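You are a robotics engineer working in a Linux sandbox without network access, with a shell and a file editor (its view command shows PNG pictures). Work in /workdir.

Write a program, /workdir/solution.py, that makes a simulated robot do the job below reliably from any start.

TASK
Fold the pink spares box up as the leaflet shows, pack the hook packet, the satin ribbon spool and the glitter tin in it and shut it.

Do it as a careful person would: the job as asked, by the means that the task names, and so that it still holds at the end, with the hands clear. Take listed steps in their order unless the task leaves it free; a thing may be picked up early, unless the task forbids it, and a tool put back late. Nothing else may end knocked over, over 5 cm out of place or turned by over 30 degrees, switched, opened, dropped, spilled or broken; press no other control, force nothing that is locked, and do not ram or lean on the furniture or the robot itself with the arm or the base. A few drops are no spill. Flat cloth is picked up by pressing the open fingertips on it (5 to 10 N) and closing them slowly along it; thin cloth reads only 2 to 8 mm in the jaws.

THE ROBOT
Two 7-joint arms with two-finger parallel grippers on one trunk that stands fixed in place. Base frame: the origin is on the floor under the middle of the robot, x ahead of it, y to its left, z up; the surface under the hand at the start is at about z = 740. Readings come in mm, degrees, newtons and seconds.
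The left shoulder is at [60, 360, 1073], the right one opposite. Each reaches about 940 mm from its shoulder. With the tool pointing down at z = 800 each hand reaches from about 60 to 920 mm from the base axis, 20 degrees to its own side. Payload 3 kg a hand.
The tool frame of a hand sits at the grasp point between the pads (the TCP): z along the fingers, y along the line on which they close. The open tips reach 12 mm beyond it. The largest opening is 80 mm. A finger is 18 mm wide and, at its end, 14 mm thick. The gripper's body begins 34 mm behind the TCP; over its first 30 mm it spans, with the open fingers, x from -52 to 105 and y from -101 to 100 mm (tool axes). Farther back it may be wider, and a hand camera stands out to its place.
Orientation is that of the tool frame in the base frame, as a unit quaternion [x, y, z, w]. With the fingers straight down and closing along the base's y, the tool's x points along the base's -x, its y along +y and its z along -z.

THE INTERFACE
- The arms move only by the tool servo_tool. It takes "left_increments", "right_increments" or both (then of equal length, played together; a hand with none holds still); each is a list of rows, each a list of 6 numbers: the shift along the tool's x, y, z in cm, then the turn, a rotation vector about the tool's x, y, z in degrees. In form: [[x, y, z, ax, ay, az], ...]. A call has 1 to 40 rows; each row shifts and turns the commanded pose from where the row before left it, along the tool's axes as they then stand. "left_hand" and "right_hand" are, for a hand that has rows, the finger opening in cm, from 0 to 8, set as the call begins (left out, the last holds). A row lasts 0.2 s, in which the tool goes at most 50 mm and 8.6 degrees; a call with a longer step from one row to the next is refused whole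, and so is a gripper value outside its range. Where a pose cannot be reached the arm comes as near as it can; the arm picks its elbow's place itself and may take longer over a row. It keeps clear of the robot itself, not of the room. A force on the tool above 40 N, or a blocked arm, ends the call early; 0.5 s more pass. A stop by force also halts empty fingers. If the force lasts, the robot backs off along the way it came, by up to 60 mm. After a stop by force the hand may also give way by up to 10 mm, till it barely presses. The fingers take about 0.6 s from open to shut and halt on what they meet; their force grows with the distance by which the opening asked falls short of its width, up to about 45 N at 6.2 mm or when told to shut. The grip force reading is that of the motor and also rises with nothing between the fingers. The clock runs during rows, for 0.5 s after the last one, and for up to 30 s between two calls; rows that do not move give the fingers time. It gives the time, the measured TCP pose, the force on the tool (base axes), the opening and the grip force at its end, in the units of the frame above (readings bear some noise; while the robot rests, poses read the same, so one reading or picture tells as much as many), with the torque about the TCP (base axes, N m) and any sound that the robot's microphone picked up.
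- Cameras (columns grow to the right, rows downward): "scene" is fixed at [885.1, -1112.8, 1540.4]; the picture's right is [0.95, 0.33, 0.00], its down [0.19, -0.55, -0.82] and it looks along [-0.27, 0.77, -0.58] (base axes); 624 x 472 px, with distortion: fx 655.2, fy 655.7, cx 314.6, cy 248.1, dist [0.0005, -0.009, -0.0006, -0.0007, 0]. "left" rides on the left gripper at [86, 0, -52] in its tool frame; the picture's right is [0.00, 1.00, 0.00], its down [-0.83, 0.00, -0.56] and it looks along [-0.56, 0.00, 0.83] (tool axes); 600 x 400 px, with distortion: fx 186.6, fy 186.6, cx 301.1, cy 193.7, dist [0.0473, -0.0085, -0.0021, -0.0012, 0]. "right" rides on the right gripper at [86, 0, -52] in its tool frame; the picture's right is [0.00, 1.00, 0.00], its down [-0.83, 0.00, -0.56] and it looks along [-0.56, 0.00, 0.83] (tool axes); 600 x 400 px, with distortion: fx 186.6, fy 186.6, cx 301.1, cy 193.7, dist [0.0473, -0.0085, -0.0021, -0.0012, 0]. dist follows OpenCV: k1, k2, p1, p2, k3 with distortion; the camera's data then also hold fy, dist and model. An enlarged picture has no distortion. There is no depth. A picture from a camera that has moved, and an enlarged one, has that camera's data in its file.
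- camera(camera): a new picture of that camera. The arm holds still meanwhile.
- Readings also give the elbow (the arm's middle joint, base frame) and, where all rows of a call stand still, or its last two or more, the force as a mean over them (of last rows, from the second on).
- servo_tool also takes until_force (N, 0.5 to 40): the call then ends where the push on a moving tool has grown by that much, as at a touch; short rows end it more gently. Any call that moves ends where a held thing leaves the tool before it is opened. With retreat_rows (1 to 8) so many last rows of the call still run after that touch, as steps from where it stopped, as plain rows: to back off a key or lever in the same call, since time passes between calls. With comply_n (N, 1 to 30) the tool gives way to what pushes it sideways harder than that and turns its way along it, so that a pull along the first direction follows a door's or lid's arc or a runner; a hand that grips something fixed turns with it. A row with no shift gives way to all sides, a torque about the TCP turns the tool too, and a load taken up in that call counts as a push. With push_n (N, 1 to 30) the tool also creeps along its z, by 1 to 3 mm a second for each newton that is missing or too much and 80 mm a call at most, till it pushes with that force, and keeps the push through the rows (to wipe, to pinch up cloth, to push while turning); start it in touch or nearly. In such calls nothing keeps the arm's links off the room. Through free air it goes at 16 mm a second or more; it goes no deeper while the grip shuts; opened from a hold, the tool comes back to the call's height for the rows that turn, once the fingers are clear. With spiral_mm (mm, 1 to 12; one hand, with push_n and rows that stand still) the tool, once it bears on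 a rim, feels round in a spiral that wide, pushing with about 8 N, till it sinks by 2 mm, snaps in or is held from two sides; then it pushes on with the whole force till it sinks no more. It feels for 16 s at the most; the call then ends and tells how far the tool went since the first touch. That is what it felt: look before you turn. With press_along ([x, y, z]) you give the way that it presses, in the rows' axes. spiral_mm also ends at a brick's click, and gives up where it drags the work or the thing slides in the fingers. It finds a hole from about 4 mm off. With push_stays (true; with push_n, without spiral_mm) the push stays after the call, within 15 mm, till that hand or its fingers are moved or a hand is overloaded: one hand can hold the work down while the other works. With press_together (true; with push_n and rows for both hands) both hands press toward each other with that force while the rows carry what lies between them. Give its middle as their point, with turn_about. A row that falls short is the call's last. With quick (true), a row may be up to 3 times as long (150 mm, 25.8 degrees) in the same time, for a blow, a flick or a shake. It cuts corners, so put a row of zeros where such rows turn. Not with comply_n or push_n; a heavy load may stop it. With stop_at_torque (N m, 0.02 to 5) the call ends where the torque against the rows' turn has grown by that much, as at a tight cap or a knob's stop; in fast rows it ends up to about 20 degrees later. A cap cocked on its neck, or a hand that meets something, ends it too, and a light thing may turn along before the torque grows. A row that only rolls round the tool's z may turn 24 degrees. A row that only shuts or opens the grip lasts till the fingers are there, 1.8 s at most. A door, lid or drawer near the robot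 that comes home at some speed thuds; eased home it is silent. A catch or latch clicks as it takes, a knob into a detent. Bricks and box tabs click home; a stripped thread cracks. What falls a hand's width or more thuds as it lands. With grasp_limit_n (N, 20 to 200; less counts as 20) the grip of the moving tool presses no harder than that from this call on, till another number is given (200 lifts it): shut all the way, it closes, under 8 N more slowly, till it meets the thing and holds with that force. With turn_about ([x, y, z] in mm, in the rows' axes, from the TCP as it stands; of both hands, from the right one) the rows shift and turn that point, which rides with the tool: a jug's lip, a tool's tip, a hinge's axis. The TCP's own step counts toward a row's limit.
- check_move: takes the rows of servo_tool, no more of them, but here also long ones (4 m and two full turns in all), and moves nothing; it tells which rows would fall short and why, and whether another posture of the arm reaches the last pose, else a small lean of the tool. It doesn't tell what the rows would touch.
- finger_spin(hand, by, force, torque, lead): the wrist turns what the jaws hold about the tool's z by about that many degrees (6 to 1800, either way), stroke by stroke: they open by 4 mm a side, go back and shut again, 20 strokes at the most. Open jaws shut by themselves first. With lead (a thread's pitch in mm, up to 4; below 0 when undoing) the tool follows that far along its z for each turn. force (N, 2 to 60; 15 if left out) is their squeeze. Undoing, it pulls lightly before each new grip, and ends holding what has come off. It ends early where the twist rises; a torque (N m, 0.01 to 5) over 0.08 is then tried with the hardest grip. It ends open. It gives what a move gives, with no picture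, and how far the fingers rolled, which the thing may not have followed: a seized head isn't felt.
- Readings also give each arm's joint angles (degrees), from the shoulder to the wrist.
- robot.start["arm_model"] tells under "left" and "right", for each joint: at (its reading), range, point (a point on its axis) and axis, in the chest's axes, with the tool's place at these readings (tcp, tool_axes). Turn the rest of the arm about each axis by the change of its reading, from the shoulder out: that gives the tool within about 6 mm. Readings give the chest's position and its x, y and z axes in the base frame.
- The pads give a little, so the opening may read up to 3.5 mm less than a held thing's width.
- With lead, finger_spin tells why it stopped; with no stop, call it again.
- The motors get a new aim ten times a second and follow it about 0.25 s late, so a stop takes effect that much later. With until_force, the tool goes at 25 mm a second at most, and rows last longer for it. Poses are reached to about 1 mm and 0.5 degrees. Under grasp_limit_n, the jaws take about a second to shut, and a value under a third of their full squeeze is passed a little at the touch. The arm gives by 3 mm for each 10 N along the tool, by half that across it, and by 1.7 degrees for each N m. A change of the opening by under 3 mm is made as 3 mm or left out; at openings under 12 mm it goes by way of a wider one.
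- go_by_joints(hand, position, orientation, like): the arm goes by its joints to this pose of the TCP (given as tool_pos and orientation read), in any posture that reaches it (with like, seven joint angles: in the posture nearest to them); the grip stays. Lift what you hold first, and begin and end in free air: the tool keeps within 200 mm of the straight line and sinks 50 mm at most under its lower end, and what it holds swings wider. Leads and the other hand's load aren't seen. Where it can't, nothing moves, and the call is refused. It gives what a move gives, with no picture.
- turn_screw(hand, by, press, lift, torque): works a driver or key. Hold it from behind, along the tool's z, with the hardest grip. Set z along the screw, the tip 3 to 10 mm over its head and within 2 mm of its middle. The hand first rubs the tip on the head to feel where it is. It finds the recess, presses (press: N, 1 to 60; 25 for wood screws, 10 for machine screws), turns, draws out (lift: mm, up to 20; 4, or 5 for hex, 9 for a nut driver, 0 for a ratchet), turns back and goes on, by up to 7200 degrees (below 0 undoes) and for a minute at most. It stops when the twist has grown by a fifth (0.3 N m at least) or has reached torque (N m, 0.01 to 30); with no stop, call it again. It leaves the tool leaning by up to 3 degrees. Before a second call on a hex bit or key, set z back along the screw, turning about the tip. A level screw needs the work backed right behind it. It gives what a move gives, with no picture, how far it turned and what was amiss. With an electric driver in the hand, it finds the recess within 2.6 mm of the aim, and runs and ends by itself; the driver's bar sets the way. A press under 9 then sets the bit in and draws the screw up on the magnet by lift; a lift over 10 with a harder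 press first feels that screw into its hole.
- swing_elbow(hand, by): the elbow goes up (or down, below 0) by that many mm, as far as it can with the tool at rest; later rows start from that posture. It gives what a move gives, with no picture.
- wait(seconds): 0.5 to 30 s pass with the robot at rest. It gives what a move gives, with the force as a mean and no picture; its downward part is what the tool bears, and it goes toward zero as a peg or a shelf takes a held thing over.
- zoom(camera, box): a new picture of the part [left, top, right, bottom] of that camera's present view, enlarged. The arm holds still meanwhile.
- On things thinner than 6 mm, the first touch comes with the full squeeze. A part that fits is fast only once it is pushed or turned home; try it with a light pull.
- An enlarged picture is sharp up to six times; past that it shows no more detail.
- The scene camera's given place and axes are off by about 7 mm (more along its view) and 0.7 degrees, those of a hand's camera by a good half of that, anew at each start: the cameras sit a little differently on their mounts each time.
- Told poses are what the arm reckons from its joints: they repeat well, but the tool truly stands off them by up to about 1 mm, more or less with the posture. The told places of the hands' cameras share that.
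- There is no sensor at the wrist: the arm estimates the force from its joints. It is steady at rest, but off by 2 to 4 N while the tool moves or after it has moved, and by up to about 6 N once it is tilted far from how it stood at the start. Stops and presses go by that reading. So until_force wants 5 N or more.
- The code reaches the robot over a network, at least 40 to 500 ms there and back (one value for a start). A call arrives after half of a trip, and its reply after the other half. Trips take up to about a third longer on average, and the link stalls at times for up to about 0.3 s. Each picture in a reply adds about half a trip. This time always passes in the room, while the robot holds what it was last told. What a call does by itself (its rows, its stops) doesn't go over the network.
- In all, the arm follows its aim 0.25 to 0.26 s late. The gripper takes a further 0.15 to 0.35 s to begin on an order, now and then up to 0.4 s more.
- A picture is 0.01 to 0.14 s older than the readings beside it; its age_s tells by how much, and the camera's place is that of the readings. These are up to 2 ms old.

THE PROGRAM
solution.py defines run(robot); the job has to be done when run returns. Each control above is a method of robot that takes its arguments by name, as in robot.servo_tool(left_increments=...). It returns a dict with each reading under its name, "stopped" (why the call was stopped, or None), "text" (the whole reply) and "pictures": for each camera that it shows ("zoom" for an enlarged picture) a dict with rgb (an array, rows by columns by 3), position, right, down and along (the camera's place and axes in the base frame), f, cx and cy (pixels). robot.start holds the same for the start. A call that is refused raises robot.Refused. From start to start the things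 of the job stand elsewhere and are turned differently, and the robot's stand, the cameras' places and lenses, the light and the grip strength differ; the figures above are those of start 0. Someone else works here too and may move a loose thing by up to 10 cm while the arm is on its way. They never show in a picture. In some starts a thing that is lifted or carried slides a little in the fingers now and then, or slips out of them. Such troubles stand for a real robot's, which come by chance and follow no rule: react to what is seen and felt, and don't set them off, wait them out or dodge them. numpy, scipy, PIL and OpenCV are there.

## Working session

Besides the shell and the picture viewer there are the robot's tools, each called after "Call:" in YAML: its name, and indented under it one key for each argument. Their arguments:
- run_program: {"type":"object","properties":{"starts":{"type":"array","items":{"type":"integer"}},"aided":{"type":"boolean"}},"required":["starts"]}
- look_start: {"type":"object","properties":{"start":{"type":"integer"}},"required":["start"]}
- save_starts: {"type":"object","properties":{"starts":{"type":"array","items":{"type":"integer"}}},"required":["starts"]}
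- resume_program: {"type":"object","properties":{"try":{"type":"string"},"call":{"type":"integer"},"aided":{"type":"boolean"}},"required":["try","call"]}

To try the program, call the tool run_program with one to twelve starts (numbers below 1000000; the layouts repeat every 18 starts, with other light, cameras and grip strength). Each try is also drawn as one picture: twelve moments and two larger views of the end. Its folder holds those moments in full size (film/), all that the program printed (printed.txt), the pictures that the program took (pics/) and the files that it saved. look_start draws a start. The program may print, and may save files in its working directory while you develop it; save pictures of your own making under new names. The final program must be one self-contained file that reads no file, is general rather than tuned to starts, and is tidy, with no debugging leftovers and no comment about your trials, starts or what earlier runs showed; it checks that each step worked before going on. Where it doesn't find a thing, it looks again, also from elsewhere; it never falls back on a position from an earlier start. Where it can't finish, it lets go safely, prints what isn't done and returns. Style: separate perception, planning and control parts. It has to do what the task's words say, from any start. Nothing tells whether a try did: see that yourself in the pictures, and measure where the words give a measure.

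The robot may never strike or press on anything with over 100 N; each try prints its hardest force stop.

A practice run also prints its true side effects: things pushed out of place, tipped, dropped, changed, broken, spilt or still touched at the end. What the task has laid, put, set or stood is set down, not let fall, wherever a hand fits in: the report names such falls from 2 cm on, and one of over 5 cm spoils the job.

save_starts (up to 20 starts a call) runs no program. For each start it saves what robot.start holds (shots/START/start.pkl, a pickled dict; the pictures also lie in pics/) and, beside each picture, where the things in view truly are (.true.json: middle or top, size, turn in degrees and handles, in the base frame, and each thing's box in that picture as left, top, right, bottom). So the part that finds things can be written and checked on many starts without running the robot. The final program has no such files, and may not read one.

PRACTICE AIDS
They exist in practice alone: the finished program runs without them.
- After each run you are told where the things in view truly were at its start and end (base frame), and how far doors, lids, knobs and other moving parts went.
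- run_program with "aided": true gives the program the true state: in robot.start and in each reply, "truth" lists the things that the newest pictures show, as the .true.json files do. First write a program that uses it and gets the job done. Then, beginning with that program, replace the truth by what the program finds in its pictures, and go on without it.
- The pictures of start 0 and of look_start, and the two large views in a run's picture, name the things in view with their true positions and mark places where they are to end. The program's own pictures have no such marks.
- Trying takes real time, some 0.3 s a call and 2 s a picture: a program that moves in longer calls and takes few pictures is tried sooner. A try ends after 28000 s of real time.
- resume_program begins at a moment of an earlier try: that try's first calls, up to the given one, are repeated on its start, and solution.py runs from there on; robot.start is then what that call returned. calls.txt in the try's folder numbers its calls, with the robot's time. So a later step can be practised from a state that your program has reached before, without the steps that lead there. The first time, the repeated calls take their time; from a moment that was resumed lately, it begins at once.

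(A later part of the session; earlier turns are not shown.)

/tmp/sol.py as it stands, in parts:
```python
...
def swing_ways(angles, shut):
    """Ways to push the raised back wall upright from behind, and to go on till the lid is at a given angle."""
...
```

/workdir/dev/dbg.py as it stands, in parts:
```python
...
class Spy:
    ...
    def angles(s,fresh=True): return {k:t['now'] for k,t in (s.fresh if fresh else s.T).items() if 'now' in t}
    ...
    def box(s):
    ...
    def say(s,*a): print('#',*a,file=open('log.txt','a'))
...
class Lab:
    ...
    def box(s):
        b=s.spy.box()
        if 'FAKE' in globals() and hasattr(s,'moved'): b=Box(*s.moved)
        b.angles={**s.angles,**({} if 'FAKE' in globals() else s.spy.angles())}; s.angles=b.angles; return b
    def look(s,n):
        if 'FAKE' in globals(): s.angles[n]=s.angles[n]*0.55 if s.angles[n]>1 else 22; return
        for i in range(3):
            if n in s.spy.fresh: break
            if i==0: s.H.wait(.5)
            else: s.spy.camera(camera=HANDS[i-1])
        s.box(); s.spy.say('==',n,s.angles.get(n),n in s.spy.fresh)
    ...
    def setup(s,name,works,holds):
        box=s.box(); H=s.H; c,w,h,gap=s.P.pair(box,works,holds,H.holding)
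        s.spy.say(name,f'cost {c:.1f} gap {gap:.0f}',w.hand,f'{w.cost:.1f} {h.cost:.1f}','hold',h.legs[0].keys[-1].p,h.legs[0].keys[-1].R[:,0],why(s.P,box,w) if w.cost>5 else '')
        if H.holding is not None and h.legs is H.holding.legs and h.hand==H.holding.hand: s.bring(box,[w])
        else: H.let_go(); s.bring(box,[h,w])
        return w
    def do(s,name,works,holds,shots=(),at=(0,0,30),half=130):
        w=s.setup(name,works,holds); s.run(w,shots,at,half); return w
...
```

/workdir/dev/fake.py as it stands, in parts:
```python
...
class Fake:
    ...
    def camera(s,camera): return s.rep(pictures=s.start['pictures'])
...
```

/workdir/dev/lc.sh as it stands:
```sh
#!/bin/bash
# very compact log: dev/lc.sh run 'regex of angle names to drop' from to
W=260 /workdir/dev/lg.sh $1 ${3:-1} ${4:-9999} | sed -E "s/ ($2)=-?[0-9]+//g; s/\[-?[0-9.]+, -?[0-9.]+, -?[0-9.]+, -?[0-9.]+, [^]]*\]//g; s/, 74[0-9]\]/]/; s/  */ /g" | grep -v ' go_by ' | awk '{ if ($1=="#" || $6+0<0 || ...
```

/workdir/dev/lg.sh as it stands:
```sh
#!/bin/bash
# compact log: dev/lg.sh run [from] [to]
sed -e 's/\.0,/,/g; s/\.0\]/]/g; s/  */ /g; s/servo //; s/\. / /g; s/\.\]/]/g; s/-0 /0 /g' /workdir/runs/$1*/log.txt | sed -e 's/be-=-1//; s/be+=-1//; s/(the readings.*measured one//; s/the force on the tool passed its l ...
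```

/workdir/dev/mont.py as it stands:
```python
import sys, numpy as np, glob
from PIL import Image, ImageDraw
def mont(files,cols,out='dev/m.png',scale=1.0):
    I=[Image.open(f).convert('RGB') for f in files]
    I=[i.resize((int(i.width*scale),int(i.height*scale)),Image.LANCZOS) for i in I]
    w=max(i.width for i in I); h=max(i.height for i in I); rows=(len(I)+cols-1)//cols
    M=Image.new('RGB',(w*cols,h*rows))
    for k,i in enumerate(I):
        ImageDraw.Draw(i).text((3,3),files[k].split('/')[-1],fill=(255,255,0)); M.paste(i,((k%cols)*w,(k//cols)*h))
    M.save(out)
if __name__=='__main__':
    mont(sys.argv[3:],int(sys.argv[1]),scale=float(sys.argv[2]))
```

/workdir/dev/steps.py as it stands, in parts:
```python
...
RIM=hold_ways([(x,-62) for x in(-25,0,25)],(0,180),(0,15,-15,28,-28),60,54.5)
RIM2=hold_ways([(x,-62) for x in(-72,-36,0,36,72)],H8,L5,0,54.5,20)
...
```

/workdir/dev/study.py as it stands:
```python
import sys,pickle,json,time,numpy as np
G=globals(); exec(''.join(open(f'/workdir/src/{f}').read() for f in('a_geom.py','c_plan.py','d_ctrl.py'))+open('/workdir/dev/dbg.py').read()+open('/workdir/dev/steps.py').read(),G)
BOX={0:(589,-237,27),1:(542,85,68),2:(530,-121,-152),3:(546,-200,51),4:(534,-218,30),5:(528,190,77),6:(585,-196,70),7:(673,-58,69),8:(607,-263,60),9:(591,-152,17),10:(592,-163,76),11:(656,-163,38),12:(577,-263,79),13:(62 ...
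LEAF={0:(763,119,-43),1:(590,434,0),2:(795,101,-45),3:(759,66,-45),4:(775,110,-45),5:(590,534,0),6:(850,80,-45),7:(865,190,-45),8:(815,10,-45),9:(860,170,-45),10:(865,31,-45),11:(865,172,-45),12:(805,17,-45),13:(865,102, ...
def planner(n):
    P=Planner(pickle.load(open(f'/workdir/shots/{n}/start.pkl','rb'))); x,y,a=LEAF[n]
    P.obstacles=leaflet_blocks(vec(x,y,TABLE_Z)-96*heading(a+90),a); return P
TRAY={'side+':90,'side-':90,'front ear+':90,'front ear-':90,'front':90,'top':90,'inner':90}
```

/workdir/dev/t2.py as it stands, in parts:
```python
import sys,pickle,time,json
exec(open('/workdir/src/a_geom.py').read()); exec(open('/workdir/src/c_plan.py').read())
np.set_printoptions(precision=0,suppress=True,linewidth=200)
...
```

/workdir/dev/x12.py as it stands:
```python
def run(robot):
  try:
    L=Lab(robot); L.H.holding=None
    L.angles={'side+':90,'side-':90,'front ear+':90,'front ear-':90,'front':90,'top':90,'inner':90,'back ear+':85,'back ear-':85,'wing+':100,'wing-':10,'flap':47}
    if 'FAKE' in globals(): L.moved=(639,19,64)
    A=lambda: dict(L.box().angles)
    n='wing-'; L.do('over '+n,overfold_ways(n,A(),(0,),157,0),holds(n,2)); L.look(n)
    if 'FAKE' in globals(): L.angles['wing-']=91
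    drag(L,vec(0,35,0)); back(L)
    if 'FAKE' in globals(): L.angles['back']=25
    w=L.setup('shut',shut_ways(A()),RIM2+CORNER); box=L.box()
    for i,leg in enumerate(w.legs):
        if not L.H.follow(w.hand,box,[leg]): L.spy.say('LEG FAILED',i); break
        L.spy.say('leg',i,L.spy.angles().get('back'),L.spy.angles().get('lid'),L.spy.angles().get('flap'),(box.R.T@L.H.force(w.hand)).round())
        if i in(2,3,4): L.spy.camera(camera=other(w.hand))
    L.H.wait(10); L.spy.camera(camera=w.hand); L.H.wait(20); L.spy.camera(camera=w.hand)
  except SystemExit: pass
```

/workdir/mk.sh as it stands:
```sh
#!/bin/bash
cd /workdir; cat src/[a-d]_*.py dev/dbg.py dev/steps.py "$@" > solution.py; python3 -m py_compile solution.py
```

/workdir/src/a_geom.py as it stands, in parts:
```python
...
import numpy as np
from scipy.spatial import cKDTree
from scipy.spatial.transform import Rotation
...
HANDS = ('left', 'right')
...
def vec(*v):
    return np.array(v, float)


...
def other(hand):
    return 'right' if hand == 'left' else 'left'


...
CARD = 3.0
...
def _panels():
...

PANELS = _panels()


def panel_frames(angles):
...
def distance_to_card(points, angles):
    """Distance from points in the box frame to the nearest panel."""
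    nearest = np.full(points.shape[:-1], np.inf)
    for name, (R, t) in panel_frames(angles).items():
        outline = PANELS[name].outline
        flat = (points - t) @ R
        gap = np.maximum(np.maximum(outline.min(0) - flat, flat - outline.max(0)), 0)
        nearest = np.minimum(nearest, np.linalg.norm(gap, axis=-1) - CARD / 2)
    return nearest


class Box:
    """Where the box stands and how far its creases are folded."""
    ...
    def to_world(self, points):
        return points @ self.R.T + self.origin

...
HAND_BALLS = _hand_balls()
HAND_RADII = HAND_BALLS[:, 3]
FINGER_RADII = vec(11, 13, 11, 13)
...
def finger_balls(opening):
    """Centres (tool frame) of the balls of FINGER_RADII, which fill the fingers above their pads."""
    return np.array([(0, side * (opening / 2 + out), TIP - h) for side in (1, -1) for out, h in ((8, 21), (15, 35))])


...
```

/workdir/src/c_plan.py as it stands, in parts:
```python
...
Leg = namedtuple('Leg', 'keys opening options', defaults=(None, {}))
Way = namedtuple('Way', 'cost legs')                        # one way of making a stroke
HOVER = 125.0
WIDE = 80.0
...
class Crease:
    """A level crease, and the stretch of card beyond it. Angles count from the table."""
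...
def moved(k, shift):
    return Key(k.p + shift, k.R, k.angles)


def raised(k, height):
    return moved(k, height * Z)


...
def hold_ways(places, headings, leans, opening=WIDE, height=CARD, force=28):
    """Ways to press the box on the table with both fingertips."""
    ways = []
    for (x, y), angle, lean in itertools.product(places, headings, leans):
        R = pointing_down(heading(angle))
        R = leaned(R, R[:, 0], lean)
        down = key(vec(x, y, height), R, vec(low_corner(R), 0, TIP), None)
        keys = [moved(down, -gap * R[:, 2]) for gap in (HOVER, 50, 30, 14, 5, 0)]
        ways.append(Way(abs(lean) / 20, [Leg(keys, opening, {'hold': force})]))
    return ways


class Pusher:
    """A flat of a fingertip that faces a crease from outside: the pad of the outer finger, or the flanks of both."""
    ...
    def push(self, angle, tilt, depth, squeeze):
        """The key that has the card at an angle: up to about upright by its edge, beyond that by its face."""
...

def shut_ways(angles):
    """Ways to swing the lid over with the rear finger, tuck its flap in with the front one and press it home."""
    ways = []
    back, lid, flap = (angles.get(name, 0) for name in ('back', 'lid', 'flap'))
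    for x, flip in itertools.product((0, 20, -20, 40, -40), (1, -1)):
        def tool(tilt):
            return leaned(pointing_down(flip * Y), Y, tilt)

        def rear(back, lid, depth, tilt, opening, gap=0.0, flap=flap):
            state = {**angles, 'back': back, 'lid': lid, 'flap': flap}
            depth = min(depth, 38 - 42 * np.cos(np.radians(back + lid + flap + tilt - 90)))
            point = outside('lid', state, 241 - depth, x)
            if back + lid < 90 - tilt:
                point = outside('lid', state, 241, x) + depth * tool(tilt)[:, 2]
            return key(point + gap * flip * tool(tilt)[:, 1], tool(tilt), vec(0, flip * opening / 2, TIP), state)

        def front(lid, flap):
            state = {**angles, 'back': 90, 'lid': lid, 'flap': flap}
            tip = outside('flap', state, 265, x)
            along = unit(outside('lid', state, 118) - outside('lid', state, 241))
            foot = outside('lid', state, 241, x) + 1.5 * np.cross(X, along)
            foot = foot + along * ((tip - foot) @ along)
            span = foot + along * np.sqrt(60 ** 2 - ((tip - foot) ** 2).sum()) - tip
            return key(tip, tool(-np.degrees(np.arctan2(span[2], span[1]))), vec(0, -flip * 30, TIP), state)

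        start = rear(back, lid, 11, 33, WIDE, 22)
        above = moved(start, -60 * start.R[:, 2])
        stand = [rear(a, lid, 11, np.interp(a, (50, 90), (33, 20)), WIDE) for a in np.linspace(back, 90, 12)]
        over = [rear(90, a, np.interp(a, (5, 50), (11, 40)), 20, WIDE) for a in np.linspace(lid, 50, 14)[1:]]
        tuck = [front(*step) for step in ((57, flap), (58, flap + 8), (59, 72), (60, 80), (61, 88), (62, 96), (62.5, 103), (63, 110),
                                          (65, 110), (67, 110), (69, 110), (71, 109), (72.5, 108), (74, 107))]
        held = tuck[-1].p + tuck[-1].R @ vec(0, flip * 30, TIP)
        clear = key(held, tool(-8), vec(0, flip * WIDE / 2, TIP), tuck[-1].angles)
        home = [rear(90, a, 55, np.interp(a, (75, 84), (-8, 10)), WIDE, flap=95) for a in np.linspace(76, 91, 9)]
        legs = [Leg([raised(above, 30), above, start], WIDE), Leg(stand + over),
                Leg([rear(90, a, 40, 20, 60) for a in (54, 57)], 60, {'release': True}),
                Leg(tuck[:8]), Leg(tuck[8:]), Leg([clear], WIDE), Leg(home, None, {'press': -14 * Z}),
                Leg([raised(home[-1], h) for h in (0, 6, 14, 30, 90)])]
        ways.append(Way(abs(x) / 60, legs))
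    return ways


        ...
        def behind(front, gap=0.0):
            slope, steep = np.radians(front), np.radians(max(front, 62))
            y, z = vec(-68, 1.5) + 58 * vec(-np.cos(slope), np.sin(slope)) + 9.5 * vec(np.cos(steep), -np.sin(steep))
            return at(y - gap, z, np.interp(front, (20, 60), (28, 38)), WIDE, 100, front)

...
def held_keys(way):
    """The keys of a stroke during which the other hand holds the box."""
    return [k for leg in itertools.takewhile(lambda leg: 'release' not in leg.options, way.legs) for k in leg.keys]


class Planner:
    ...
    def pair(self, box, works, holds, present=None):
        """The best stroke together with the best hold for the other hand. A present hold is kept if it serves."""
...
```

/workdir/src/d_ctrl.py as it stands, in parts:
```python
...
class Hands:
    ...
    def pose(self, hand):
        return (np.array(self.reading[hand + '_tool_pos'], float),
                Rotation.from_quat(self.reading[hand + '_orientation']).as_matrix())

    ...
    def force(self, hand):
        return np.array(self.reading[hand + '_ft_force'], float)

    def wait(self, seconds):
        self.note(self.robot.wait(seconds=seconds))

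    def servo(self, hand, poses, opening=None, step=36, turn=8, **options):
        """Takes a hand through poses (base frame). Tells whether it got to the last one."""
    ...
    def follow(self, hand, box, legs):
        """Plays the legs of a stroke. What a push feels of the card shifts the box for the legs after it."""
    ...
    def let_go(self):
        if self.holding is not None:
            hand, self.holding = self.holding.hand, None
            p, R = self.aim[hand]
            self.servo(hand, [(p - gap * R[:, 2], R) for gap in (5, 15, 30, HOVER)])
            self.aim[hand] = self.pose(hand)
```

View /workdir/runs/052_start1/film.png

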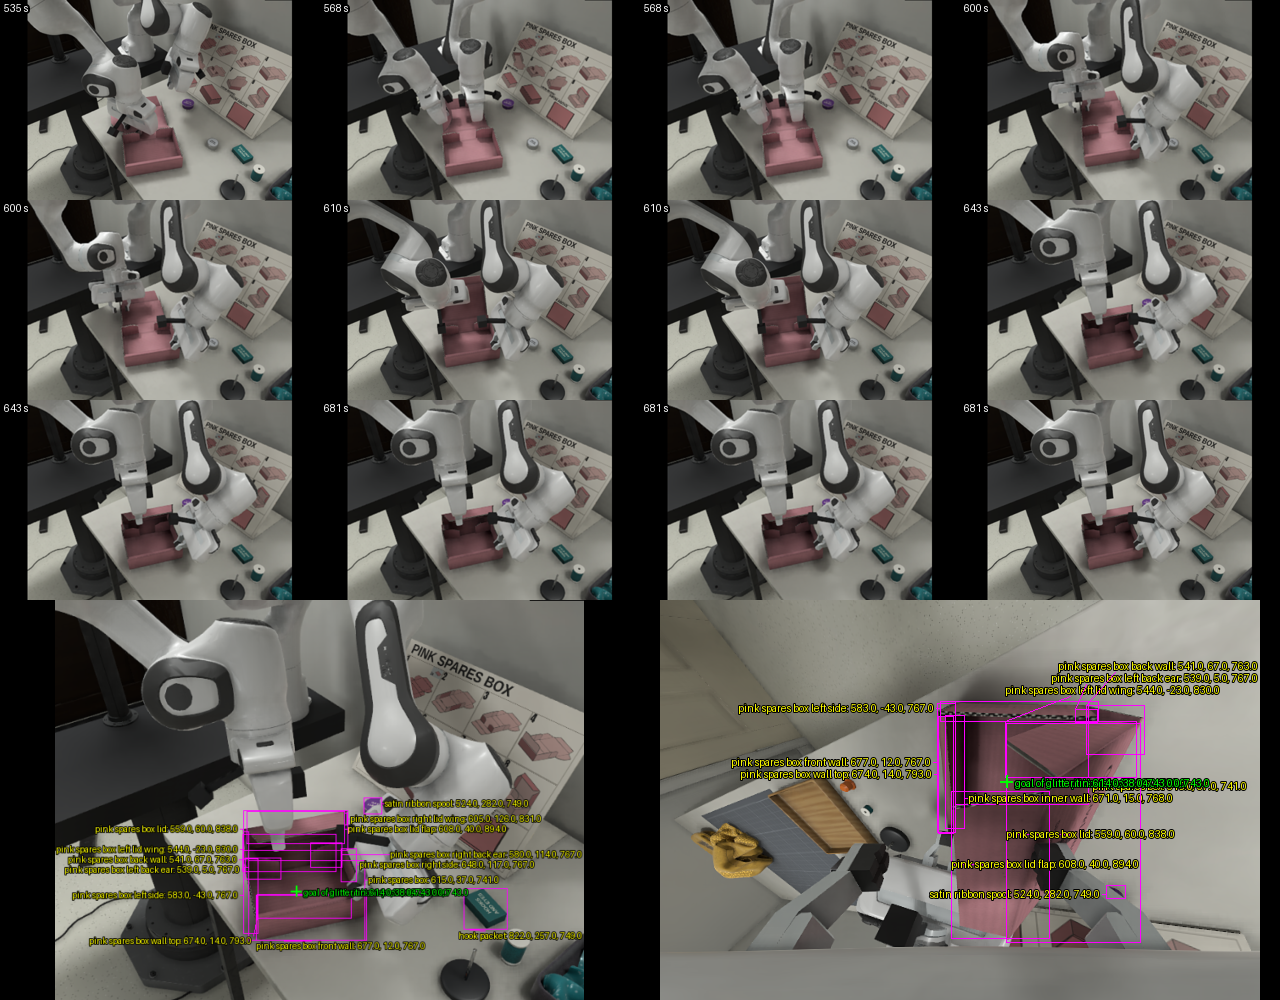

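```bash
cd /workdir
python3 - <<'E'
s=open('src/c_plan.py').read()
s=s.replace("""        keys = [moved(down, -gap * R[:, 2]) for gap in (HOVER, 50, 30, 14, 5, 0)]
""","""        keys = [moved(raised(down, 14), -gap * R[:, 2]) for gap in (HOVER - 14, 36, 16)] + [raised(down, h) for h in (14, 5, 0)]
""")
s=s.replace('''def shut_ways(angles):''','''def swing_ways(angles):
    """Ways to stand the back wall up by pushing the far end of the lid from behind."""
    ways = []
    crease = Crease(PANELS['back'].hinge, Y, 174.5)
    for x, flip, tilt in itertools.product((0, 30, -30), (1, -1), (33, 25, 42)):
        flank = Pusher(Crease(crease.hinge + x * X, Y, crease.length), flip, 0, lambda angle: {**angles, 'back': angle})

        def arc(steps):
            return [flank.push(a, np.interp(a, (55, 90), (tilt, 20)), np.interp(a, (25, 90), (16, 13)), 0) for a in steps]

        up, down = arc(np.linspace(angles['back'], 89, 16)), arc(np.linspace(89, 46, 8)[1:])
        start, end = moved(up[0], 22 * Y), moved(down[-1], 16 * Y)
        legs = [Leg([raised(start, 90), raised(start, 25), start], 0), Leg(up, None, {'dwell': 6}), Leg(down + [end, raised(end, 60)])]
        ways.append(Way(abs(x) / 60 + abs(tilt - 33) / 15, legs))
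    return ways


def shut_ways(angles):''')
old=s[s.index("        start = rear(back, lid, 11, 33, WIDE, 22)"):s.index("        tuck = [front(")]
s=s.replace(old,"""        start = rear(back, lid, 14, 45, WIDE, 22)
        above = moved(start, -60 * start.R[:, 2])
        stand = [rear(a, lid, np.interp(a, (50, 90), (14, 20)), np.interp(a, (50, 90), (45, 20)), WIDE) for a in np.linspace(back, 90, 10)]
        over = [rear(90, a, np.interp(a, (5, 50), (20, 40)), 20, WIDE) for a in np.linspace(lid, 50, 14)[1:]]
""")
s=s.replace("""Leg(stand + over),
                Leg([rear(90, a, 40, 20, 60) for a in (54, 57)], 60, {'release': True}),""","""Leg(stand + over[:9]), Leg(over[9:], None, {'release': True}),
                Leg([rear(90, a, 40, 20, 60) for a in (54, 57)], 60),""")
s=s.replace("""            depth = min(depth, 38 - 42 * np.cos(np.radians(back + lid + flap + tilt - 90)))
""","")
open('src/c_plan.py','w').write(s)
s=open('src/d_ctrl.py').read()
s=s.replace("""[(p - gap * R[:, 2], R) for gap in (5, 15, 30, HOVER)]""","""[(p + height * Z - gap * R[:, 2], R) for height, gap in ((5, 0), (16, 0), (16, 16), (16, HOVER - 14))]""")
open('src/d_ctrl.py','w').write(s)
E
cat > dev/x14.py <<'E'
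def run(robot):
  try:
    L=Lab(robot); L.H.holding=None
    L.angles={'side+':90,'side-':90,'front ear+':90,'front ear-':90,'front':90,'top':90,'inner':90,'back ear+':85,'back ear-':85,'wing+':100,'wing-':90,'flap':47,'back':23}
    if 'FAKE' in globals(): L.moved=(606,35,64)
    A=lambda: dict(L.box().angles)
    for h in HANDS:
        p,R=L.H.pose(h); L.H.servo(h,[(p+8*Z,R),(p+8*Z-40*R[:,2],R),(p+110*Z-40*R[:,2],R)])
    L.do('swing',swing_ways(A()),RIM+RIM2); L.look('back')
    if 'FAKE' in globals(): L.angles['back']=50
    w=L.setup('shut',shut_ways(A()),RIM+RIM2); box=L.box()
    for i,leg in enumerate(w.legs):
        if not L.H.follow(w.hand,box,[leg]): L.spy.say('LEG FAILED',i); break
        L.spy.say('leg',i,L.spy.angles().get('back'),L.spy.angles().get('lid'),L.spy.angles().get('flap'),(box.R.T@L.H.force(w.hand)).round())
        if i in(3,4,5): L.spy.camera(camera=other(w.hand))
    L.H.wait(10); L.spy.camera(camera=w.hand); L.H.wait(20); L.spy.camera(camera=w.hand)
  except SystemExit: pass
E
./mk.sh dev/x14.py && python3 dev/fake.py 1 | grep -v '^# leg' | cut -c1-250; grep -n 'servo\|wait' runs/052_start1/calls.txt | sed -n '/^2[56][0-9]/p' | cut -c1-110 | tail -22
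```

```text
ok 92 s
# swing cost 2.8 gap 33 right 1.1 1.7 hold [ 71.4 -62.   69.6] [-0.8  0.   0.6] 
# shut cost 100.3 gap 44 right 0.9 102.4 hold [ 71.4 -62.   69.6] [-0.8  0.   0.6] 

251:251 597.6 s servo_tool
252:252 599.7 s servo_tool
253:253 601.0 s servo_tool
254:254 604.7 s servo_tool
255:255 609.4 s wait
258:258 612.0 s servo_tool
259:259 613.5 s servo_tool
260:260 614.9 s servo_tool
261:261 620.0 s servo_tool
262:262 621.3 s servo_tool
263:263 623.6 s servo_tool
264:264 625.1 s servo_tool
265:265 626.4 s servo_tool
267:267 634.4 s servo_tool
268:268 636.4 s servo_tool
269:269 641.7 s servo_tool
```

```bash
cd /workdir && cat > dev/s3.py <<'E'
exec(open('/workdir/dev/study.py').read())
A={**TRAY,'back ear+':85,'back ear-':85,'wing+':95,'wing-':95,'flap':50,'back':50}
SETS={'rim':hold_ways([(x,-62) for x in(-40,0,40)],(0,180),(0,15,-15,28,-28,40,-40),60,54.5,20),
 'closed':hold_ways([(x,-62) for x in(-66,-33,0,33,66)],H8,(0,18,-18,34,-34,45,-45),0,54.5,20)}
for n in map(int,sys.argv[1:]):
    P=planner(n); x,y,a=BOX[n]; out=[]
    for dy in (-60,-30,0,30):
        b=Box(x,y,a); b=Box(*b.to_world(vec(0,dy,0))[:2],a,A)
        for k,h in SETS.items():
            c,w,hh,gap=P.pair(b,shut_ways(A),h); K=hh.legs[0].keys[-1]
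            out.append(f'{dy}{k[0]}:{c:.0f}({w.cost:.0f},{hh.cost:.0f},g{gap:.0f},{w.hand[0]},x{K.p[0]:.0f},z{K.R[:2,2].round(1)})')
    print(n,' '.join(out),flush=True)
E
python3 dev/s3.py 1 3 0 2 2>&1 | cut -c1-420
```

```text
1 -60r:482(0,109,g-75,r,x-40,z[0.  0.3]) -60c:4(0,3,g27,r,x68,z[-0.7  0. ]) -30r:482(0,109,g-75,r,x-40,z[0.  0.3]) -30c:4(0,3,g33,r,x68,z[-0.7  0. ]) 0r:418(2,107,g-44,r,x40,z[0.  0.5]) 0c:4(0,3,g31,r,x68,z[-0.7  0. ]) 30r:413(2,107,g-41,r,x40,z[0.  0.5]) 30c:4(0,3,g39,r,x68,z[-0.5  0.5])
3 -60r:220(217,3,g26,l,x-40,z[0.  0.6]) -60c:219(217,2,g34,l,x-66,z[0.  0.7]) -30r:232(221,3,g12,l,x-40,z[0.  0.6]) -30c:224(221,3,g58,l,x-68,z[0.5 0.5]) 0r:112(102,3,g11,l,x-40,z[0.  0.6]) 0c:104(102,3,g58,l,x-68,z[0.5 0.5]) 30r:214(1,2,g5,l,x40,z[0.  0.6]) 30c:3(0,3,g34,l,x-68,z[0.5 0.5])
0 -60r:424(213,3,g7,l,x40,z[0.  0.6]) -60c:218(213,3,g22,l,x-68,z[0.5 0.5]) -30r:214(211,3,g37,l,x-40,z[0.  0.6]) -30c:213(211,2,g42,l,x-66,z[0.  0.7]) 0r:430(219,3,g7,l,x-40,z[0.  0.6]) 0c:222(219,3,g50,l,x-68,z[0.5 0.5]) 30r:429(218,2,g7,l,x40,z[0.  0.6]) 30c:221(218,3,g34,l,x-68,z[0.5 0.5])
2 -60r:6(1,2,g19,r,x40,z[0.  0.6]) -60c:3(0,2,g33,r,x-66,z[0.  0.7]) -30r:9(1,3,g14,r,x-40,z[0.  0.6]) -30c:3(0,3,g50,r,x-68,z[0.5 0.5]) 0r:6(0,6,g50,r,x40,z[0.  0.6]) 0c:3(0,3,g50,r,x-68,z[0.5 0.5]) 30r:216(1,2,g5,r,x-40,z[0.  0.6]) 30c:3(0,3,g49,r,x-68,z[0.5 0.5])
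```

```bash
cd /workdir && sed -i 's/^RIM2=.*/RIM2=hold_ways([(x,-62) for x in(-66,-33,0,33,66)],H8,(0,18,-18,34,-34,45,-45),0,54.5,20)/' dev/steps.py && sed -i 's/RIM+RIM2/RIM2/g' dev/x14.py && ./mk.sh dev/x14.py && python3 dev/fake.py 1 | grep -v '^# leg' | cut -c1-250
```

```text
ok 100 s
# swing cost 2.8 gap 30 right 1.1 1.7 hold [ 65.4 -62.   69.6] [-0.8  0.   0.6] 
# shut cost 3.9 gap 39 right 0.5 3.3 hold [ 68.3 -62.   69.5] [-0.7  0.   0.7] 
```

Call:
resume_program:
  try: "052_start1"
  call: 260
  aided: true

```text
start 1: the program ran to its end; ended at 723 s after 38 calls; force stops 0; side effects: none; picture: runs/053_start1/film.png
truly, at the start (base frame, mm): pink spares box middle [542.0, 85.0, 741.0], turned 68.0 degrees; hook packet middle [822.0, 257.0, 749.0], turned 169.0 degrees; pink spares box inside top [540.0, 85.0, 743.0], turned 68.0 degrees; satin ribbon spool middle [524.0, 282.0, 749.0], turned 26.0 degrees; glitter tin middle [732.0, 210.0, 749.0], turned 6.0 degrees; box leaflet middle [590.0, 434.0, 873.0], turned 0.0 degrees; pink spares box left side middle [500.0, -20.0, 741.0], turned to -0.0 degrees (shut 90.0, open 0.0); pink spares box left front ear middle [586.0, -54.0, 741.0], turned to -0.0 degrees (shut 90.0, open 0.0); pink spares box left back ear middle [415.0, 15.0, 741.0], turned to 0.0 degrees (shut 90.0, open 0.0); pink spares box front wall middle [627.0, 50.0, 741.0], turned to -0.0 degrees (shut 90.0, open 0.0); pink spares box wall top middle [654.0, 39.0, 741.0], turned to -0.0 degrees (shut 90.0, open 0.0); pink spares box inner wall middle [680.0, 29.0, 741.0], turned to -0.0 degrees (shut 90.0, open 0.0); pink spares box back wall middle [456.0, 119.0, 741.0], turned to -0.0 degrees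 (shut 90.0, open 0.0); pink spares box left lid wing middle [335.0, 59.0, 741.0], turned to 0.0 degrees (shut 90.0, open 0.0); pink spares box lid middle [375.0, 151.0, 741.0], turned to -0.0 degrees (shut 90.0, open 0.0); pink spares box right side middle [583.0, 189.0, 741.0], turned to -0.0 degrees (shut 90.0, open 0.0)
truly, at the end (base frame, mm): pink spares box middle [830.0, -71.0, 753.0], turned 64.0 degrees; hook packet middle [822.0, 257.0, 749.0], turned 169.0 degrees; pink spares box inside top [828.0, -70.0, 754.0], turned 64.0 degrees; satin ribbon spool middle [524.0, 282.0, 749.0], turned 26.0 degrees; glitter tin middle [732.0, 210.0, 749.0], turned 6.0 degrees; pink spares box lid flap middle [633.0, 26.0, 845.0], turned to 58.2 degrees (shut 90.0, open 0.0); pink spares box right lid wing middle [722.0, 70.0, 810.0], turned to 99.6 degrees (shut 90.0, open 0.0); pink spares box lid middle [681.0, 2.0, 792.0], turned to 8.2 degrees (shut 90.0, open 0.0); pink spares box left lid wing middle [651.0, -75.0, 810.0], turned to 89.5 degrees (shut 90.0, open 0.0); pink spares box back wall middle [749.0, -32.0, 751.0], turned to 32.0 degrees (shut 90.0, open 0.0); pink spares box right back ear middle [793.0, 12.0, 767.0], turned to 84.0 degrees (shut 90.0, open 0.0); pink spares box left back ear middle [741.0, -93.0, 767.0], turned to 83.9 degrees (shut 90.0, open 0.0); reel holder middle [890.0, 130.0, 783.0], turned 0.0 degrees; pink spares box right side middle [864.0, 9.0, 778.0], turned to 89.1 degrees (shut 90.0, open 0.0); teal thread reel middle [903.0, 220.0, 765.0], turned 90.0 degrees; pink spares box left side middle [787.0, -147.0, 778.0], turned to 89.1 degrees (shut 90.0, open 0.0)
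truly, parts that move: pink spares box left side turns from 90 (shut) to 0 (open) degrees: -0 at the start, -0 to 89.1 on the way, 89.1 at the end; pink spares box left front ear turns from 90 (shut) to 0 (open) degrees: -0 at the start, -0 to -0 on the way, -0 at the end; pink spares box left back ear turns from 90 (shut) to 0 (open) degrees: 0 at the start, 0 to 86.8 on the way, 83.9 at the end; pink spares box front wall turns from 90 (shut) to 0 (open) degrees: -0 at the start, -0 to 90.5 on the way, 90.4 at the end; pink spares box wall top turns from 90 (shut) to 0 (open) degrees: -0 at the start, -0 to 86.3 on the way, 84.7 at the end; pink spares box inner wall turns from 90 (shut) to 0 (open) degrees: -0 at the start, -0 to 95.2 on the way, 94.5 at the end; pink spares box back wall turns from 90 (shut) to 0 (open) degrees: -0 at the start, -0.7 to 90.5 on the way, 32 at the end; pink spares box left lid wing turns from 90 (shut) to 0 (open) degrees: 0 at the start, 0 to 153.4 on the way, 89.5 at the end
```

```bash
cd /workdir && dev/lc.sh 053_start1 'fe.|side.|top|inner|front|be.' | tail -42; ls runs/053_start1/pics | tail -12 | tr '\n' ' '
```

```text
# swing cost 2.8 gap 42 right 1.1 1.7 hold [ 65.4 -62 69.6] [-0.8 0 0.6] 
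6 628s l 8 [687.5 67.7 809 ] F [-2 3 20] w 0.0 | [605, 36] 65.0 3 back=22 wing+=100
7 630s l 4 [687.5 67.7 809.1] F [-2 3 19] w 0.0 | [605, 36] 65.0 2 back=22 wing+=100
8 631s l 3 [687 68 808.7] F [-1 2 20] w 0.0 | [605, 36] 65.0 1 back=22 wing+=100
11 637s r 4 [361.7 117.9 799.2] F [-3 1 1] w 0.0 | [606, 36] 65.0 back=4 flap=85 wing+=100 wing-=90
# == back 9.9 True
# shut cost 230.0 gap 27 right 226.5 3.3 hold [ 68.3 -62 69.5] [-0.7 0 0.7] card -7 leg 1 ball 6 at [ 0 266 74] {'front': 90, 'top': 86, 'back': 10, 'lid': -1} table 1 ma
17 658s l 8 [692.6 70.2 810.5] F [1 2 2] w 0.0 | [606, 36] 65.0 back=10 flap=61 wing+=100 wing-=90
18 660s l 4 [695 69.5 808.3] F [ 1 2 19] w 0.0 | [606, 36] 65.0 back=12 flap=61 wing+=100 wing-=90
19 661s l 3 [694.1 69.9 808.6] F [ 4 0 20] w 0.0 | [606, 36] 65.0 back=12 flap=61 wing+=100 wing-=90
20 664s r 9 [365 147.6 853.1] F [0 0 0] w 0.0 | [606, 36] 65.0 back=12 flap=61 wing+=100 wing-=90
21 665s r 4 [396.2 132.7 786 ] F [-11 -1 15] w 78.8 | [606, 36] 65.0 back=11 flap=65 wing+=100 wing-=90
# leg 0 11.3 -0.4 65.1 [-6 10 15]
# leg 1 90.5 33.3 60.9 [-1 1 4]
# leg 2 48.1 16.3 94.4 [0 0 2]
# leg 3 35.0 12.5 74.5 [ 1 0 1]
27 678s r 9 [622.3 27.9 836.6] F [0 -2 1] w 60.1 | [803, -62, 754] 63.0 10 back=32 flap=61 lid=11 wing+=100 wing-=90
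# leg 4 32.4 11.3 60.9 [-2 0 1]
29 680s r 6 [629.4 24.5 820.5] F [-2 -1 2] w 60.1 | [804, -62, 757] 63.0 14 back=32 flap=61 lid=11 wing+=100 wing-=90
# leg 5 31.9 10.9 60.8 [-1 1 2]
31 682s r 1 [638.5 21 820.6] F [-2 0 0] w 80.1 | [807, -63, 757] 63.0 14 back=32 flap=60 lid=11 wing+=100 wing-=90
# leg 6 31.9 10.8 60.5 [-1 2 0]
32 684s r 9 [641.6 18.9 812.6] F [-1 0 0] w 80.1 | [813, -64, 765] 63.0 21 back=32 flap=59 lid=11 wing+=100 wing-=90
33 689s r 22 [642.3 19.3 760.5] F [-3 -2 14] w 79.8 | [819, -66, 783] 64.0 35 back=33 flap=59 lid=6 wing+=100 wing-=90
# leg 7 32.6 6.2 58.9 [-3 2 14]
# leg 8 32.0 8.2 58.2 [ 0 2 -0]
347_left.json 347_left.png 349_left.json 349_left.png 351_left.json 351_left.png 357_right.json 357_right.png 360_right.json 360_right.png 
```

View /workdir/runs/053_start1/film.png

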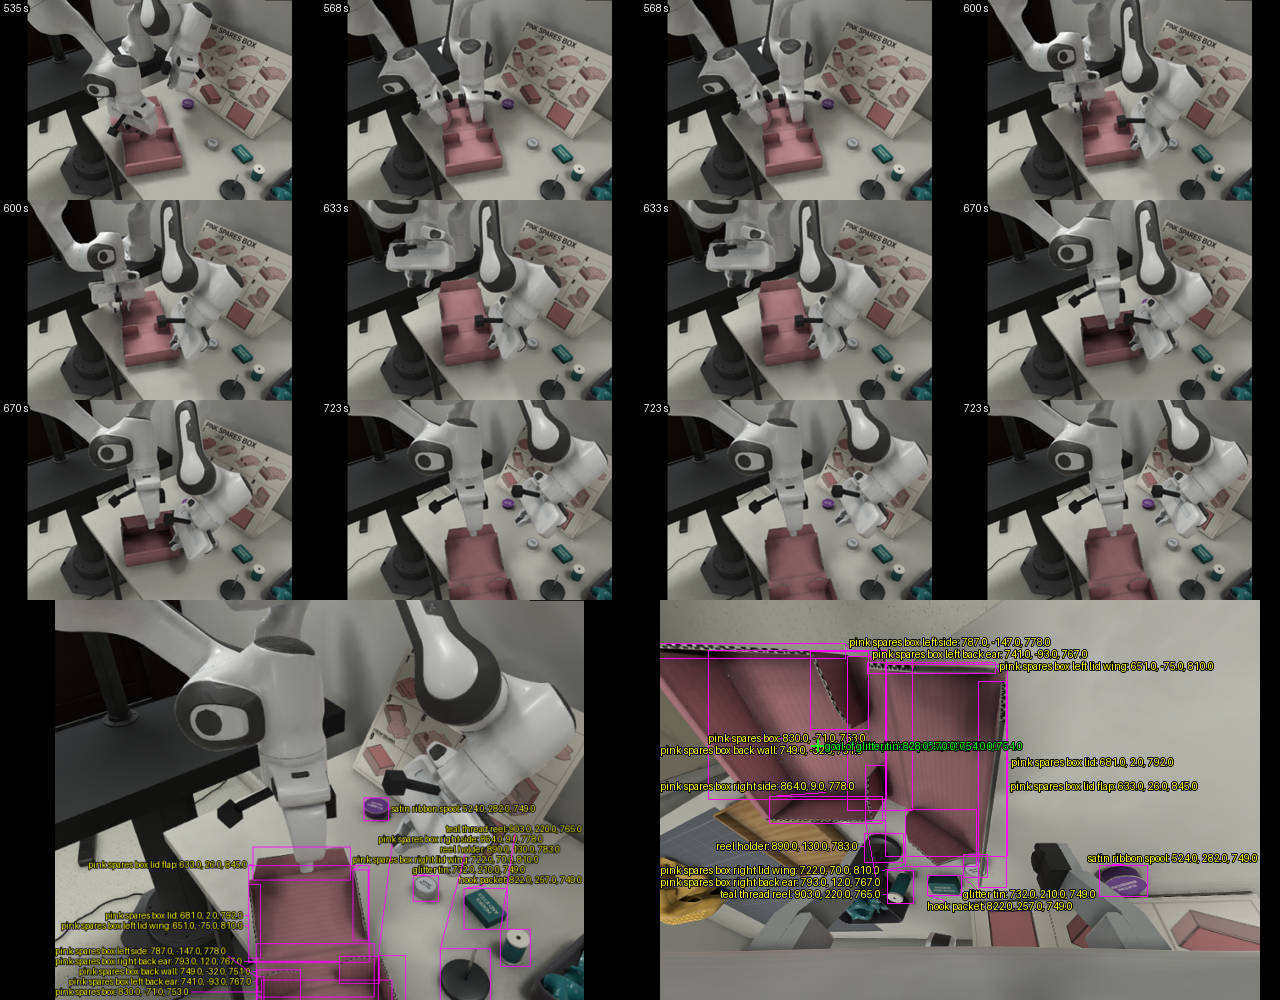

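```bash
cd /workdir
python3 - <<'E'
s=open('src/c_plan.py').read()
s=s.replace("""        legs = [Leg([raised(start, 90), raised(start, 25), start], 0), Leg(up, None, {'dwell': 6}), Leg(down + [end, raised(end, 60)])]""",
"""        above = moved(start, -60 * start.R[:, 2])
        legs = [Leg([raised(above, 30), above, start], 0), Leg(up, None, {'dwell': 6}), Leg(down + [end, raised(end, 60)])]""")
s=s.replace("""Leg(stand + over[:9]), Leg(over[9:], None, {'release': True}),
                Leg([rear(90, a, 40, 20, 60) for a in (54, 57)], 60),
                Leg(tuck[:8]), Leg(tuck[8:]),""","""Leg(stand + over), Leg([rear(90, a, 40, 20, 60) for a in (54, 57)], 60),
                Leg(tuck[:8]), Leg(tuck[8:], None, {'release': True}),""")
open('src/c_plan.py','w').write(s)
E
sed -i 's/^CORNER=.*/CORNER=hold_ways([(x,-66) for x in(-76,76)],range(0,360,15),(35,-35,45,-45),0,54.5,20)/' dev/steps.py; sed -i "s/shut_ways(A()),RIM2/shut_ways(A()),CORNER/; s/if i in(3,4,5)/if i in(2,3,4)/" dev/x14.py;  ./mk.sh dev/x14.py && python3 dev/fake.py 1 | grep -v '^# leg' | cut -c1-250
```

```text
ok 100 s
# swing cost 2.8 gap 30 right 1.1 1.7 hold [ 65.4 -62.   69.6] [-0.8  0.   0.6] 
# shut cost 106.6 gap 31 right 0.9 105.8 hold [ 78.3 -66.   69.5] [-0.7  0.   0.7] 
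```

```bash
cd /workdir && cat > dev/s4.py <<'E'
exec(open('/workdir/dev/study.py').read())
A={**TRAY,'back ear+':85,'back ear-':85,'wing+':90,'wing-':90,'flap':50,'back':50}
w=shut_ways(A)[0]
for x,y,hd,lean in [(76,-66,90,45),(76,-66,270,45),(76,-66,90,-45),(76,-66,270,-45),(80,-66,270,45),(80,-66,90,-45),(76,-66,60,45),(76,-66,60,-45),(76,-66,45,45),(76,-66,45,-45),(76,-66,225,45),(76,-66,225,-45),(76,-66,240,45),(76,-66,240,-45)]:
    k=hold_ways([(x,y)],(hd,),(lean,),0,54.5,20)[0].legs[0].keys[-1]
    if k.R[0,2]>0: continue
    pts=k.p+np.vstack([HAND_BALLS[:,:3],finger_balls(0)])@k.R.T; r=np.r_[HAND_RADII,FINGER_RADII]
    res=[]
    for kk in held_keys(w):
        a=kk.angles; d=distance_to_card(pts,a)-r; res.append((d.min().round(1),d.argmin(),pts[d.argmin()].round(),round(a['lid']),round(a['flap'])))
    print(x,y,hd,lean,k.R[:,2],min(res,key=lambda t:t[0]))
E
python3 dev/s4.py
```

```text
76 -66 270 45 [-0.7  0.  -0.7] (np.float64(-7.8), np.int64(34), array([ 84., -58.,  76.]), 59, 72)
76 -66 90 -45 [-0.7  0.  -0.7] (np.float64(-7.8), np.int64(32), array([ 84., -58.,  76.]), 59, 72)
80 -66 270 45 [-0.7  0.  -0.7] (np.float64(-4.9), np.int64(34), array([ 88., -58.,  76.]), 59, 72)
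80 -66 90 -45 [-0.7  0.  -0.7] (np.float64(-4.9), np.int64(32), array([ 88., -58.,  76.]), 59, 72)
76 -66 60 -45 [-0.6  0.4 -0.7] (np.float64(-2.1), np.int64(32), array([ 87., -63.,  76.]), 61, 88)
76 -66 45 -45 [-0.5  0.5 -0.7] (np.float64(-1.2), np.int64(32), array([ 88., -66.,  76.]), 61, 88)
76 -66 225 45 [-0.5  0.5 -0.7] (np.float64(-1.2), np.int64(34), array([ 88., -66.,  76.]), 61, 88)
76 -66 240 45 [-0.6  0.4 -0.7] (np.float64(-2.1), np.int64(34), array([ 87., -63.,  76.]), 61, 88)
```

```bash
cd /workdir && python3 - <<'E'
s=open('src/a_geom.py').read()
s=s.replace("""        outline = PANELS[name].outline
        flat = (points - t) @ R
        gap = np.maximum(np.maximum(outline.min(0) - flat, flat - outline.max(0)), 0)
        nearest = np.minimum(nearest, np.linalg.norm(gap, axis=-1) - CARD / 2)
""","""        flat = (points - t) @ R
        beyond = np.maximum((flat[..., :2] @ BORDERS[name][:, :2].T + BORDERS[name][:, 2]).max(-1), 0)
        nearest = np.minimum(nearest, np.hypot(beyond, flat[..., 2] - CARD / 2) - CARD / 2)
""")
s=s.replace("""PANELS = _panels()
""","""PANELS = _panels()
BORDERS = {name: ConvexHull(panel.outline[:, :2]).equations for name, panel in PANELS.items()}
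""")
s=s.replace("from scipy.spatial import cKDTree","from scipy.spatial import ConvexHull, cKDTree")
open('src/a_geom.py','w').write(s)
E
python3 dev/s4.py | cut -c1-120; ./mk.sh dev/x14.py && python3 dev/fake.py 1 | grep -v '^# leg' | cut -c1-250
```

```text
76 -66 270 45 [-0.7  0.  -0.7] (np.float64(1.3), np.int64(17), array([ 92., -44., 138.]), 54, 50)
76 -66 90 -45 [-0.7  0.  -0.7] (np.float64(3.3), np.int64(33), array([ 94., -51.,  86.]), 63, 110)
80 -66 270 45 [-0.7  0.  -0.7] (np.float64(1.3), np.int64(17), array([ 96., -44., 138.]), 54, 50)
80 -66 90 -45 [-0.7  0.  -0.7] (np.float64(6.3), np.int64(33), array([ 98., -51.,  86.]), 63, 110)
76 -66 60 -45 [-0.6  0.4 -0.7] (np.float64(4.3), np.int64(34), array([ 79., -77.,  76.]), 60, 80)
76 -66 45 -45 [-0.5  0.5 -0.7] (np.float64(1.6), np.int64(34), array([ 76., -78.,  76.]), 60, 80)
76 -66 225 45 [-0.5  0.5 -0.7] (np.float64(1.6), np.int64(32), array([ 76., -78.,  76.]), 60, 80)
76 -66 240 45 [-0.6  0.4 -0.7] (np.float64(4.3), np.int64(32), array([ 79., -77.,  76.]), 60, 80)
ok 100 s
# swing cost 2.8 gap 30 right 1.1 1.7 hold [ 65.4 -62.   69.6] [-0.8  0.   0.6] 
# shut cost 4.4 gap 31 right 0.9 3.5 hold [ 78.3 -66.   69.5] [-0.7  0.   0.7] 
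```

Call:
resume_program:
  try: "052_start1"
  call: 260
  aided: true

```text
start 1: the program ran to its end; ended at 731 s after 38 calls; force stops 0; side effects: spares box lid is still touched; picture: runs/054_start1/film.png
truly, at the start (base frame, mm): pink spares box middle [542.0, 85.0, 741.0], turned 68.0 degrees; hook packet middle [822.0, 257.0, 749.0], turned 169.0 degrees; pink spares box inside top [540.0, 85.0, 743.0], turned 68.0 degrees; satin ribbon spool middle [524.0, 282.0, 749.0], turned 26.0 degrees; glitter tin middle [732.0, 210.0, 749.0], turned 6.0 degrees; box leaflet middle [590.0, 434.0, 873.0], turned 0.0 degrees; pink spares box left side middle [500.0, -20.0, 741.0], turned to -0.0 degrees (shut 90.0, open 0.0); pink spares box left front ear middle [586.0, -54.0, 741.0], turned to -0.0 degrees (shut 90.0, open 0.0); pink spares box left back ear middle [415.0, 15.0, 741.0], turned to 0.0 degrees (shut 90.0, open 0.0); pink spares box front wall middle [627.0, 50.0, 741.0], turned to -0.0 degrees (shut 90.0, open 0.0); pink spares box wall top middle [654.0, 39.0, 741.0], turned to -0.0 degrees (shut 90.0, open 0.0); pink spares box inner wall middle [680.0, 29.0, 741.0], turned to -0.0 degrees (shut 90.0, open 0.0); pink spares box back wall middle [456.0, 119.0, 741.0], turned to -0.0 degrees (shut 90.0, open 0.0); pink spares box left lid wing middle [335.0, 59.0, 741.0], turned to 0.0 degrees (shut 90.0, open 0.0); pink spares box lid middle [375.0, 151.0, 741.0], turned to -0.0 degrees (shut 90.0, open 0.0); pink spares box right side middle [583.0, 189.0, 741.0], turned to -0.0 degrees (shut 90.0, open 0.0)
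truly, at the end (base frame, mm): pink spares box middle [628.0, 27.0, 741.0], turned 66.0 degrees; hook packet middle [822.0, 257.0, 749.0], turned 169.0 degrees; pink spares box inside top [627.0, 28.0, 743.0], turned 66.0 degrees; satin ribbon spool middle [524.0, 282.0, 749.0], turned 26.0 degrees; glitter tin middle [732.0, 210.0, 749.0], turned 6.0 degrees; pink spares box lid flap middle [633.0, 25.0, 898.0], turned to 27.5 degrees (shut 90.0, open 0.0); pink spares box lid middle [584.0, 47.0, 839.0], turned to 56.9 degrees (shut 90.0, open 0.0); pink spares box right lid wing middle [632.0, 112.0, 831.0], turned to 99.3 degrees (shut 90.0, open 0.0); pink spares box left lid wing middle [565.0, -35.0, 830.0], turned to 89.5 degrees (shut 90.0, open 0.0); pink spares box wall top middle [686.0, 1.0, 793.0], turned to 84.9 degrees (shut 90.0, open 0.0); pink spares box inner wall middle [682.0, 2.0, 768.0], turned to 94.3 degrees (shut 90.0, open 0.0); pink spares box front wall middle [689.0, -1.0, 767.0], turned to 89.5 degrees (shut 90.0, open 0.0); pink spares box right side middle [664.0, 106.0, 767.0], turned to 89.1 degrees (shut 90.0, open 0.0); pink spares box left front ear middle [662.0, -52.0, 767.0], turned to 89.6 degrees (shut 90.0, open 0.0); pink spares box right front ear middle [710.0, 53.0, 767.0], turned to 89.6 degrees (shut 90.0, open 0.0); pink spares box left side middle [592.0, -52.0, 767.0], turned to 89.1 degrees (shut 90.0, open 0.0)
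truly, parts that move: pink spares box left side turns from 90 (shut) to 0 (open) degrees: -0 at the start, -0 to 89.1 on the way, 89.1 at the end; pink spares box left front ear turns from 90 (shut) to 0 (open) degrees: -0 at the start, -0 to 89.6 on the way, 89.6 at the end; pink spares box left back ear turns from 90 (shut) to 0 (open) degrees: 0 at the start, 0 to 90 on the way, 88 at the end; pink spares box front wall turns from 90 (shut) to 0 (open) degrees: -0 at the start, -0 to 90.4 on the way, 89.5 at the end; pink spares box wall top turns from 90 (shut) to 0 (open) degrees: -0 at the start, -0 to 86.5 on the way, 84.9 at the end; pink spares box inner wall turns from 90 (shut) to 0 (open) degrees: -0 at the start, -0 to 94.3 on the way, 94.3 at the end; pink spares box back wall turns from 90 (shut) to 0 (open) degrees: -0 at the start, -0 to 90.5 on the way, 68.9 at the end; pink spares box left lid wing turns from 90 (shut) to 0 (open) degrees: 0 at the start, 0 to 89.5 on the way, 89.5 at the end
```

```bash
cd /workdir && dev/lc.sh 054_start1 'fe.|side.|top|inner|front|be.' | tail -42; ls runs/054_start1/pics | tail -12 | tr '\n' ' '; python3 dev/mont.py 3 0.7 $(ls runs/054_start1/pics/*.png | tail -5 | head -3) runs/054_start1/film/0[6-8]*
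```

```text
# swing cost 2.8 gap 42 right 1.1 1.7 hold [ 65.4 -62 69.6] [-0.8 0 0.6] 
6 629s l 8 [687.7 68.2 808.9] F [0 4 20] w 0.0 | [605, 36] 65.0 3 back=22 wing+=100
7 630s l 4 [687.7 68.2 808.9] F [0 4 19] w 0.0 | [605, 36] 65.0 3 back=22 wing+=100
8 632s l 3 [687.2 68.4 808.8] F [ 0 3 20] w 0.0 | [605, 36] 65.0 2 back=22 wing+=100
11 638s r 4 [363.3 117.6 798.8] F [0 1 -1] w 0.0 | [606, 36] 65.0 1 back=22 flap=47 wing+=100 wing-=90
# == back 38.1 True
# shut cost 104.2 gap 28 right 100.0 4.1 hold [ 78.3 -66 69.5] [ 0.7 0 -0.7] card -1 leg 1 ball 5 at [ 0 218 169] {'front': 90, 'top': 86, 'back': 38, 'lid': 1} table 83 
18 666s l 8 [699.9 77.4 809.2] F [1 2 3] w 0.0 | [606, 35] 65.0 back=37 flap=47 lid=1 wing+=100 wing-=90
19 668s l 4 [701.2 77.2 808.4] F [0 2 20] w 0.0 | [606, 35] 66.0 2 back=37 flap=47 lid=1 wing+=100 wing-=90
20 669s l 3 [700.4 77.6 808.4] F [ 1 2 19] w 0.0 | [606, 35] 66.0 back=37 flap=47 lid=1 wing+=100 wing-=90
# leg 0 36.8 1.1 47.5 [0 1 1]
# leg 1 90.5 47.8 47.1 [1 1 3]
# leg 2 90.5 55.4 47.7 [-1 1 2]
26 683s r 8 [624.5 26.8 838.8] F [ 5 -3 4] w 61.4 | [606, 35] 65.0 back=84 flap=86 lid=69 wing+=99 wing-=90
# leg 3 84.5 69.4 85.8 [0 -6 4]
29 688s r 6 [629.9 24.5 820.2] F [-1 0 2] w 60.1 | [586, 47] 66.0 back=90 flap=54 lid=76 wing+=99 wing-=90
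# leg 4 90.4 76.5 53.5 [-1 1 2]
31 689s r 1 [639.1 21 820.5] F [-1 1 1] w 80.1 | [588, 47] 66.0 back=90 flap=49 lid=76 wing+=99 wing-=90
# leg 5 90.4 75.9 48.6 [0 1 1]
32 692s r 9 [642.6 19.2 817.6] F [-3 0 10] w 79.8 | [593, 44] 66.0 back=90 flap=27 lid=86 wing+=99 wing-=90
33 697s r 22 [642.4 19.5 815.6] F [-2 1 13] w 79.6 | [593, 44] 66.0 back=90 flap=10 lid=88 wing+=99 wing-=90
# leg 6 90.4 87.5 10.4 [0 2 13]
# leg 7 68.6 57.0 27.4 [1 1 0]
346_left.json 346_left.png 349_left.json 349_left.png 352_left.json 352_left.png 358_right.json 358_right.png 361_right.json 361_right.png 
```

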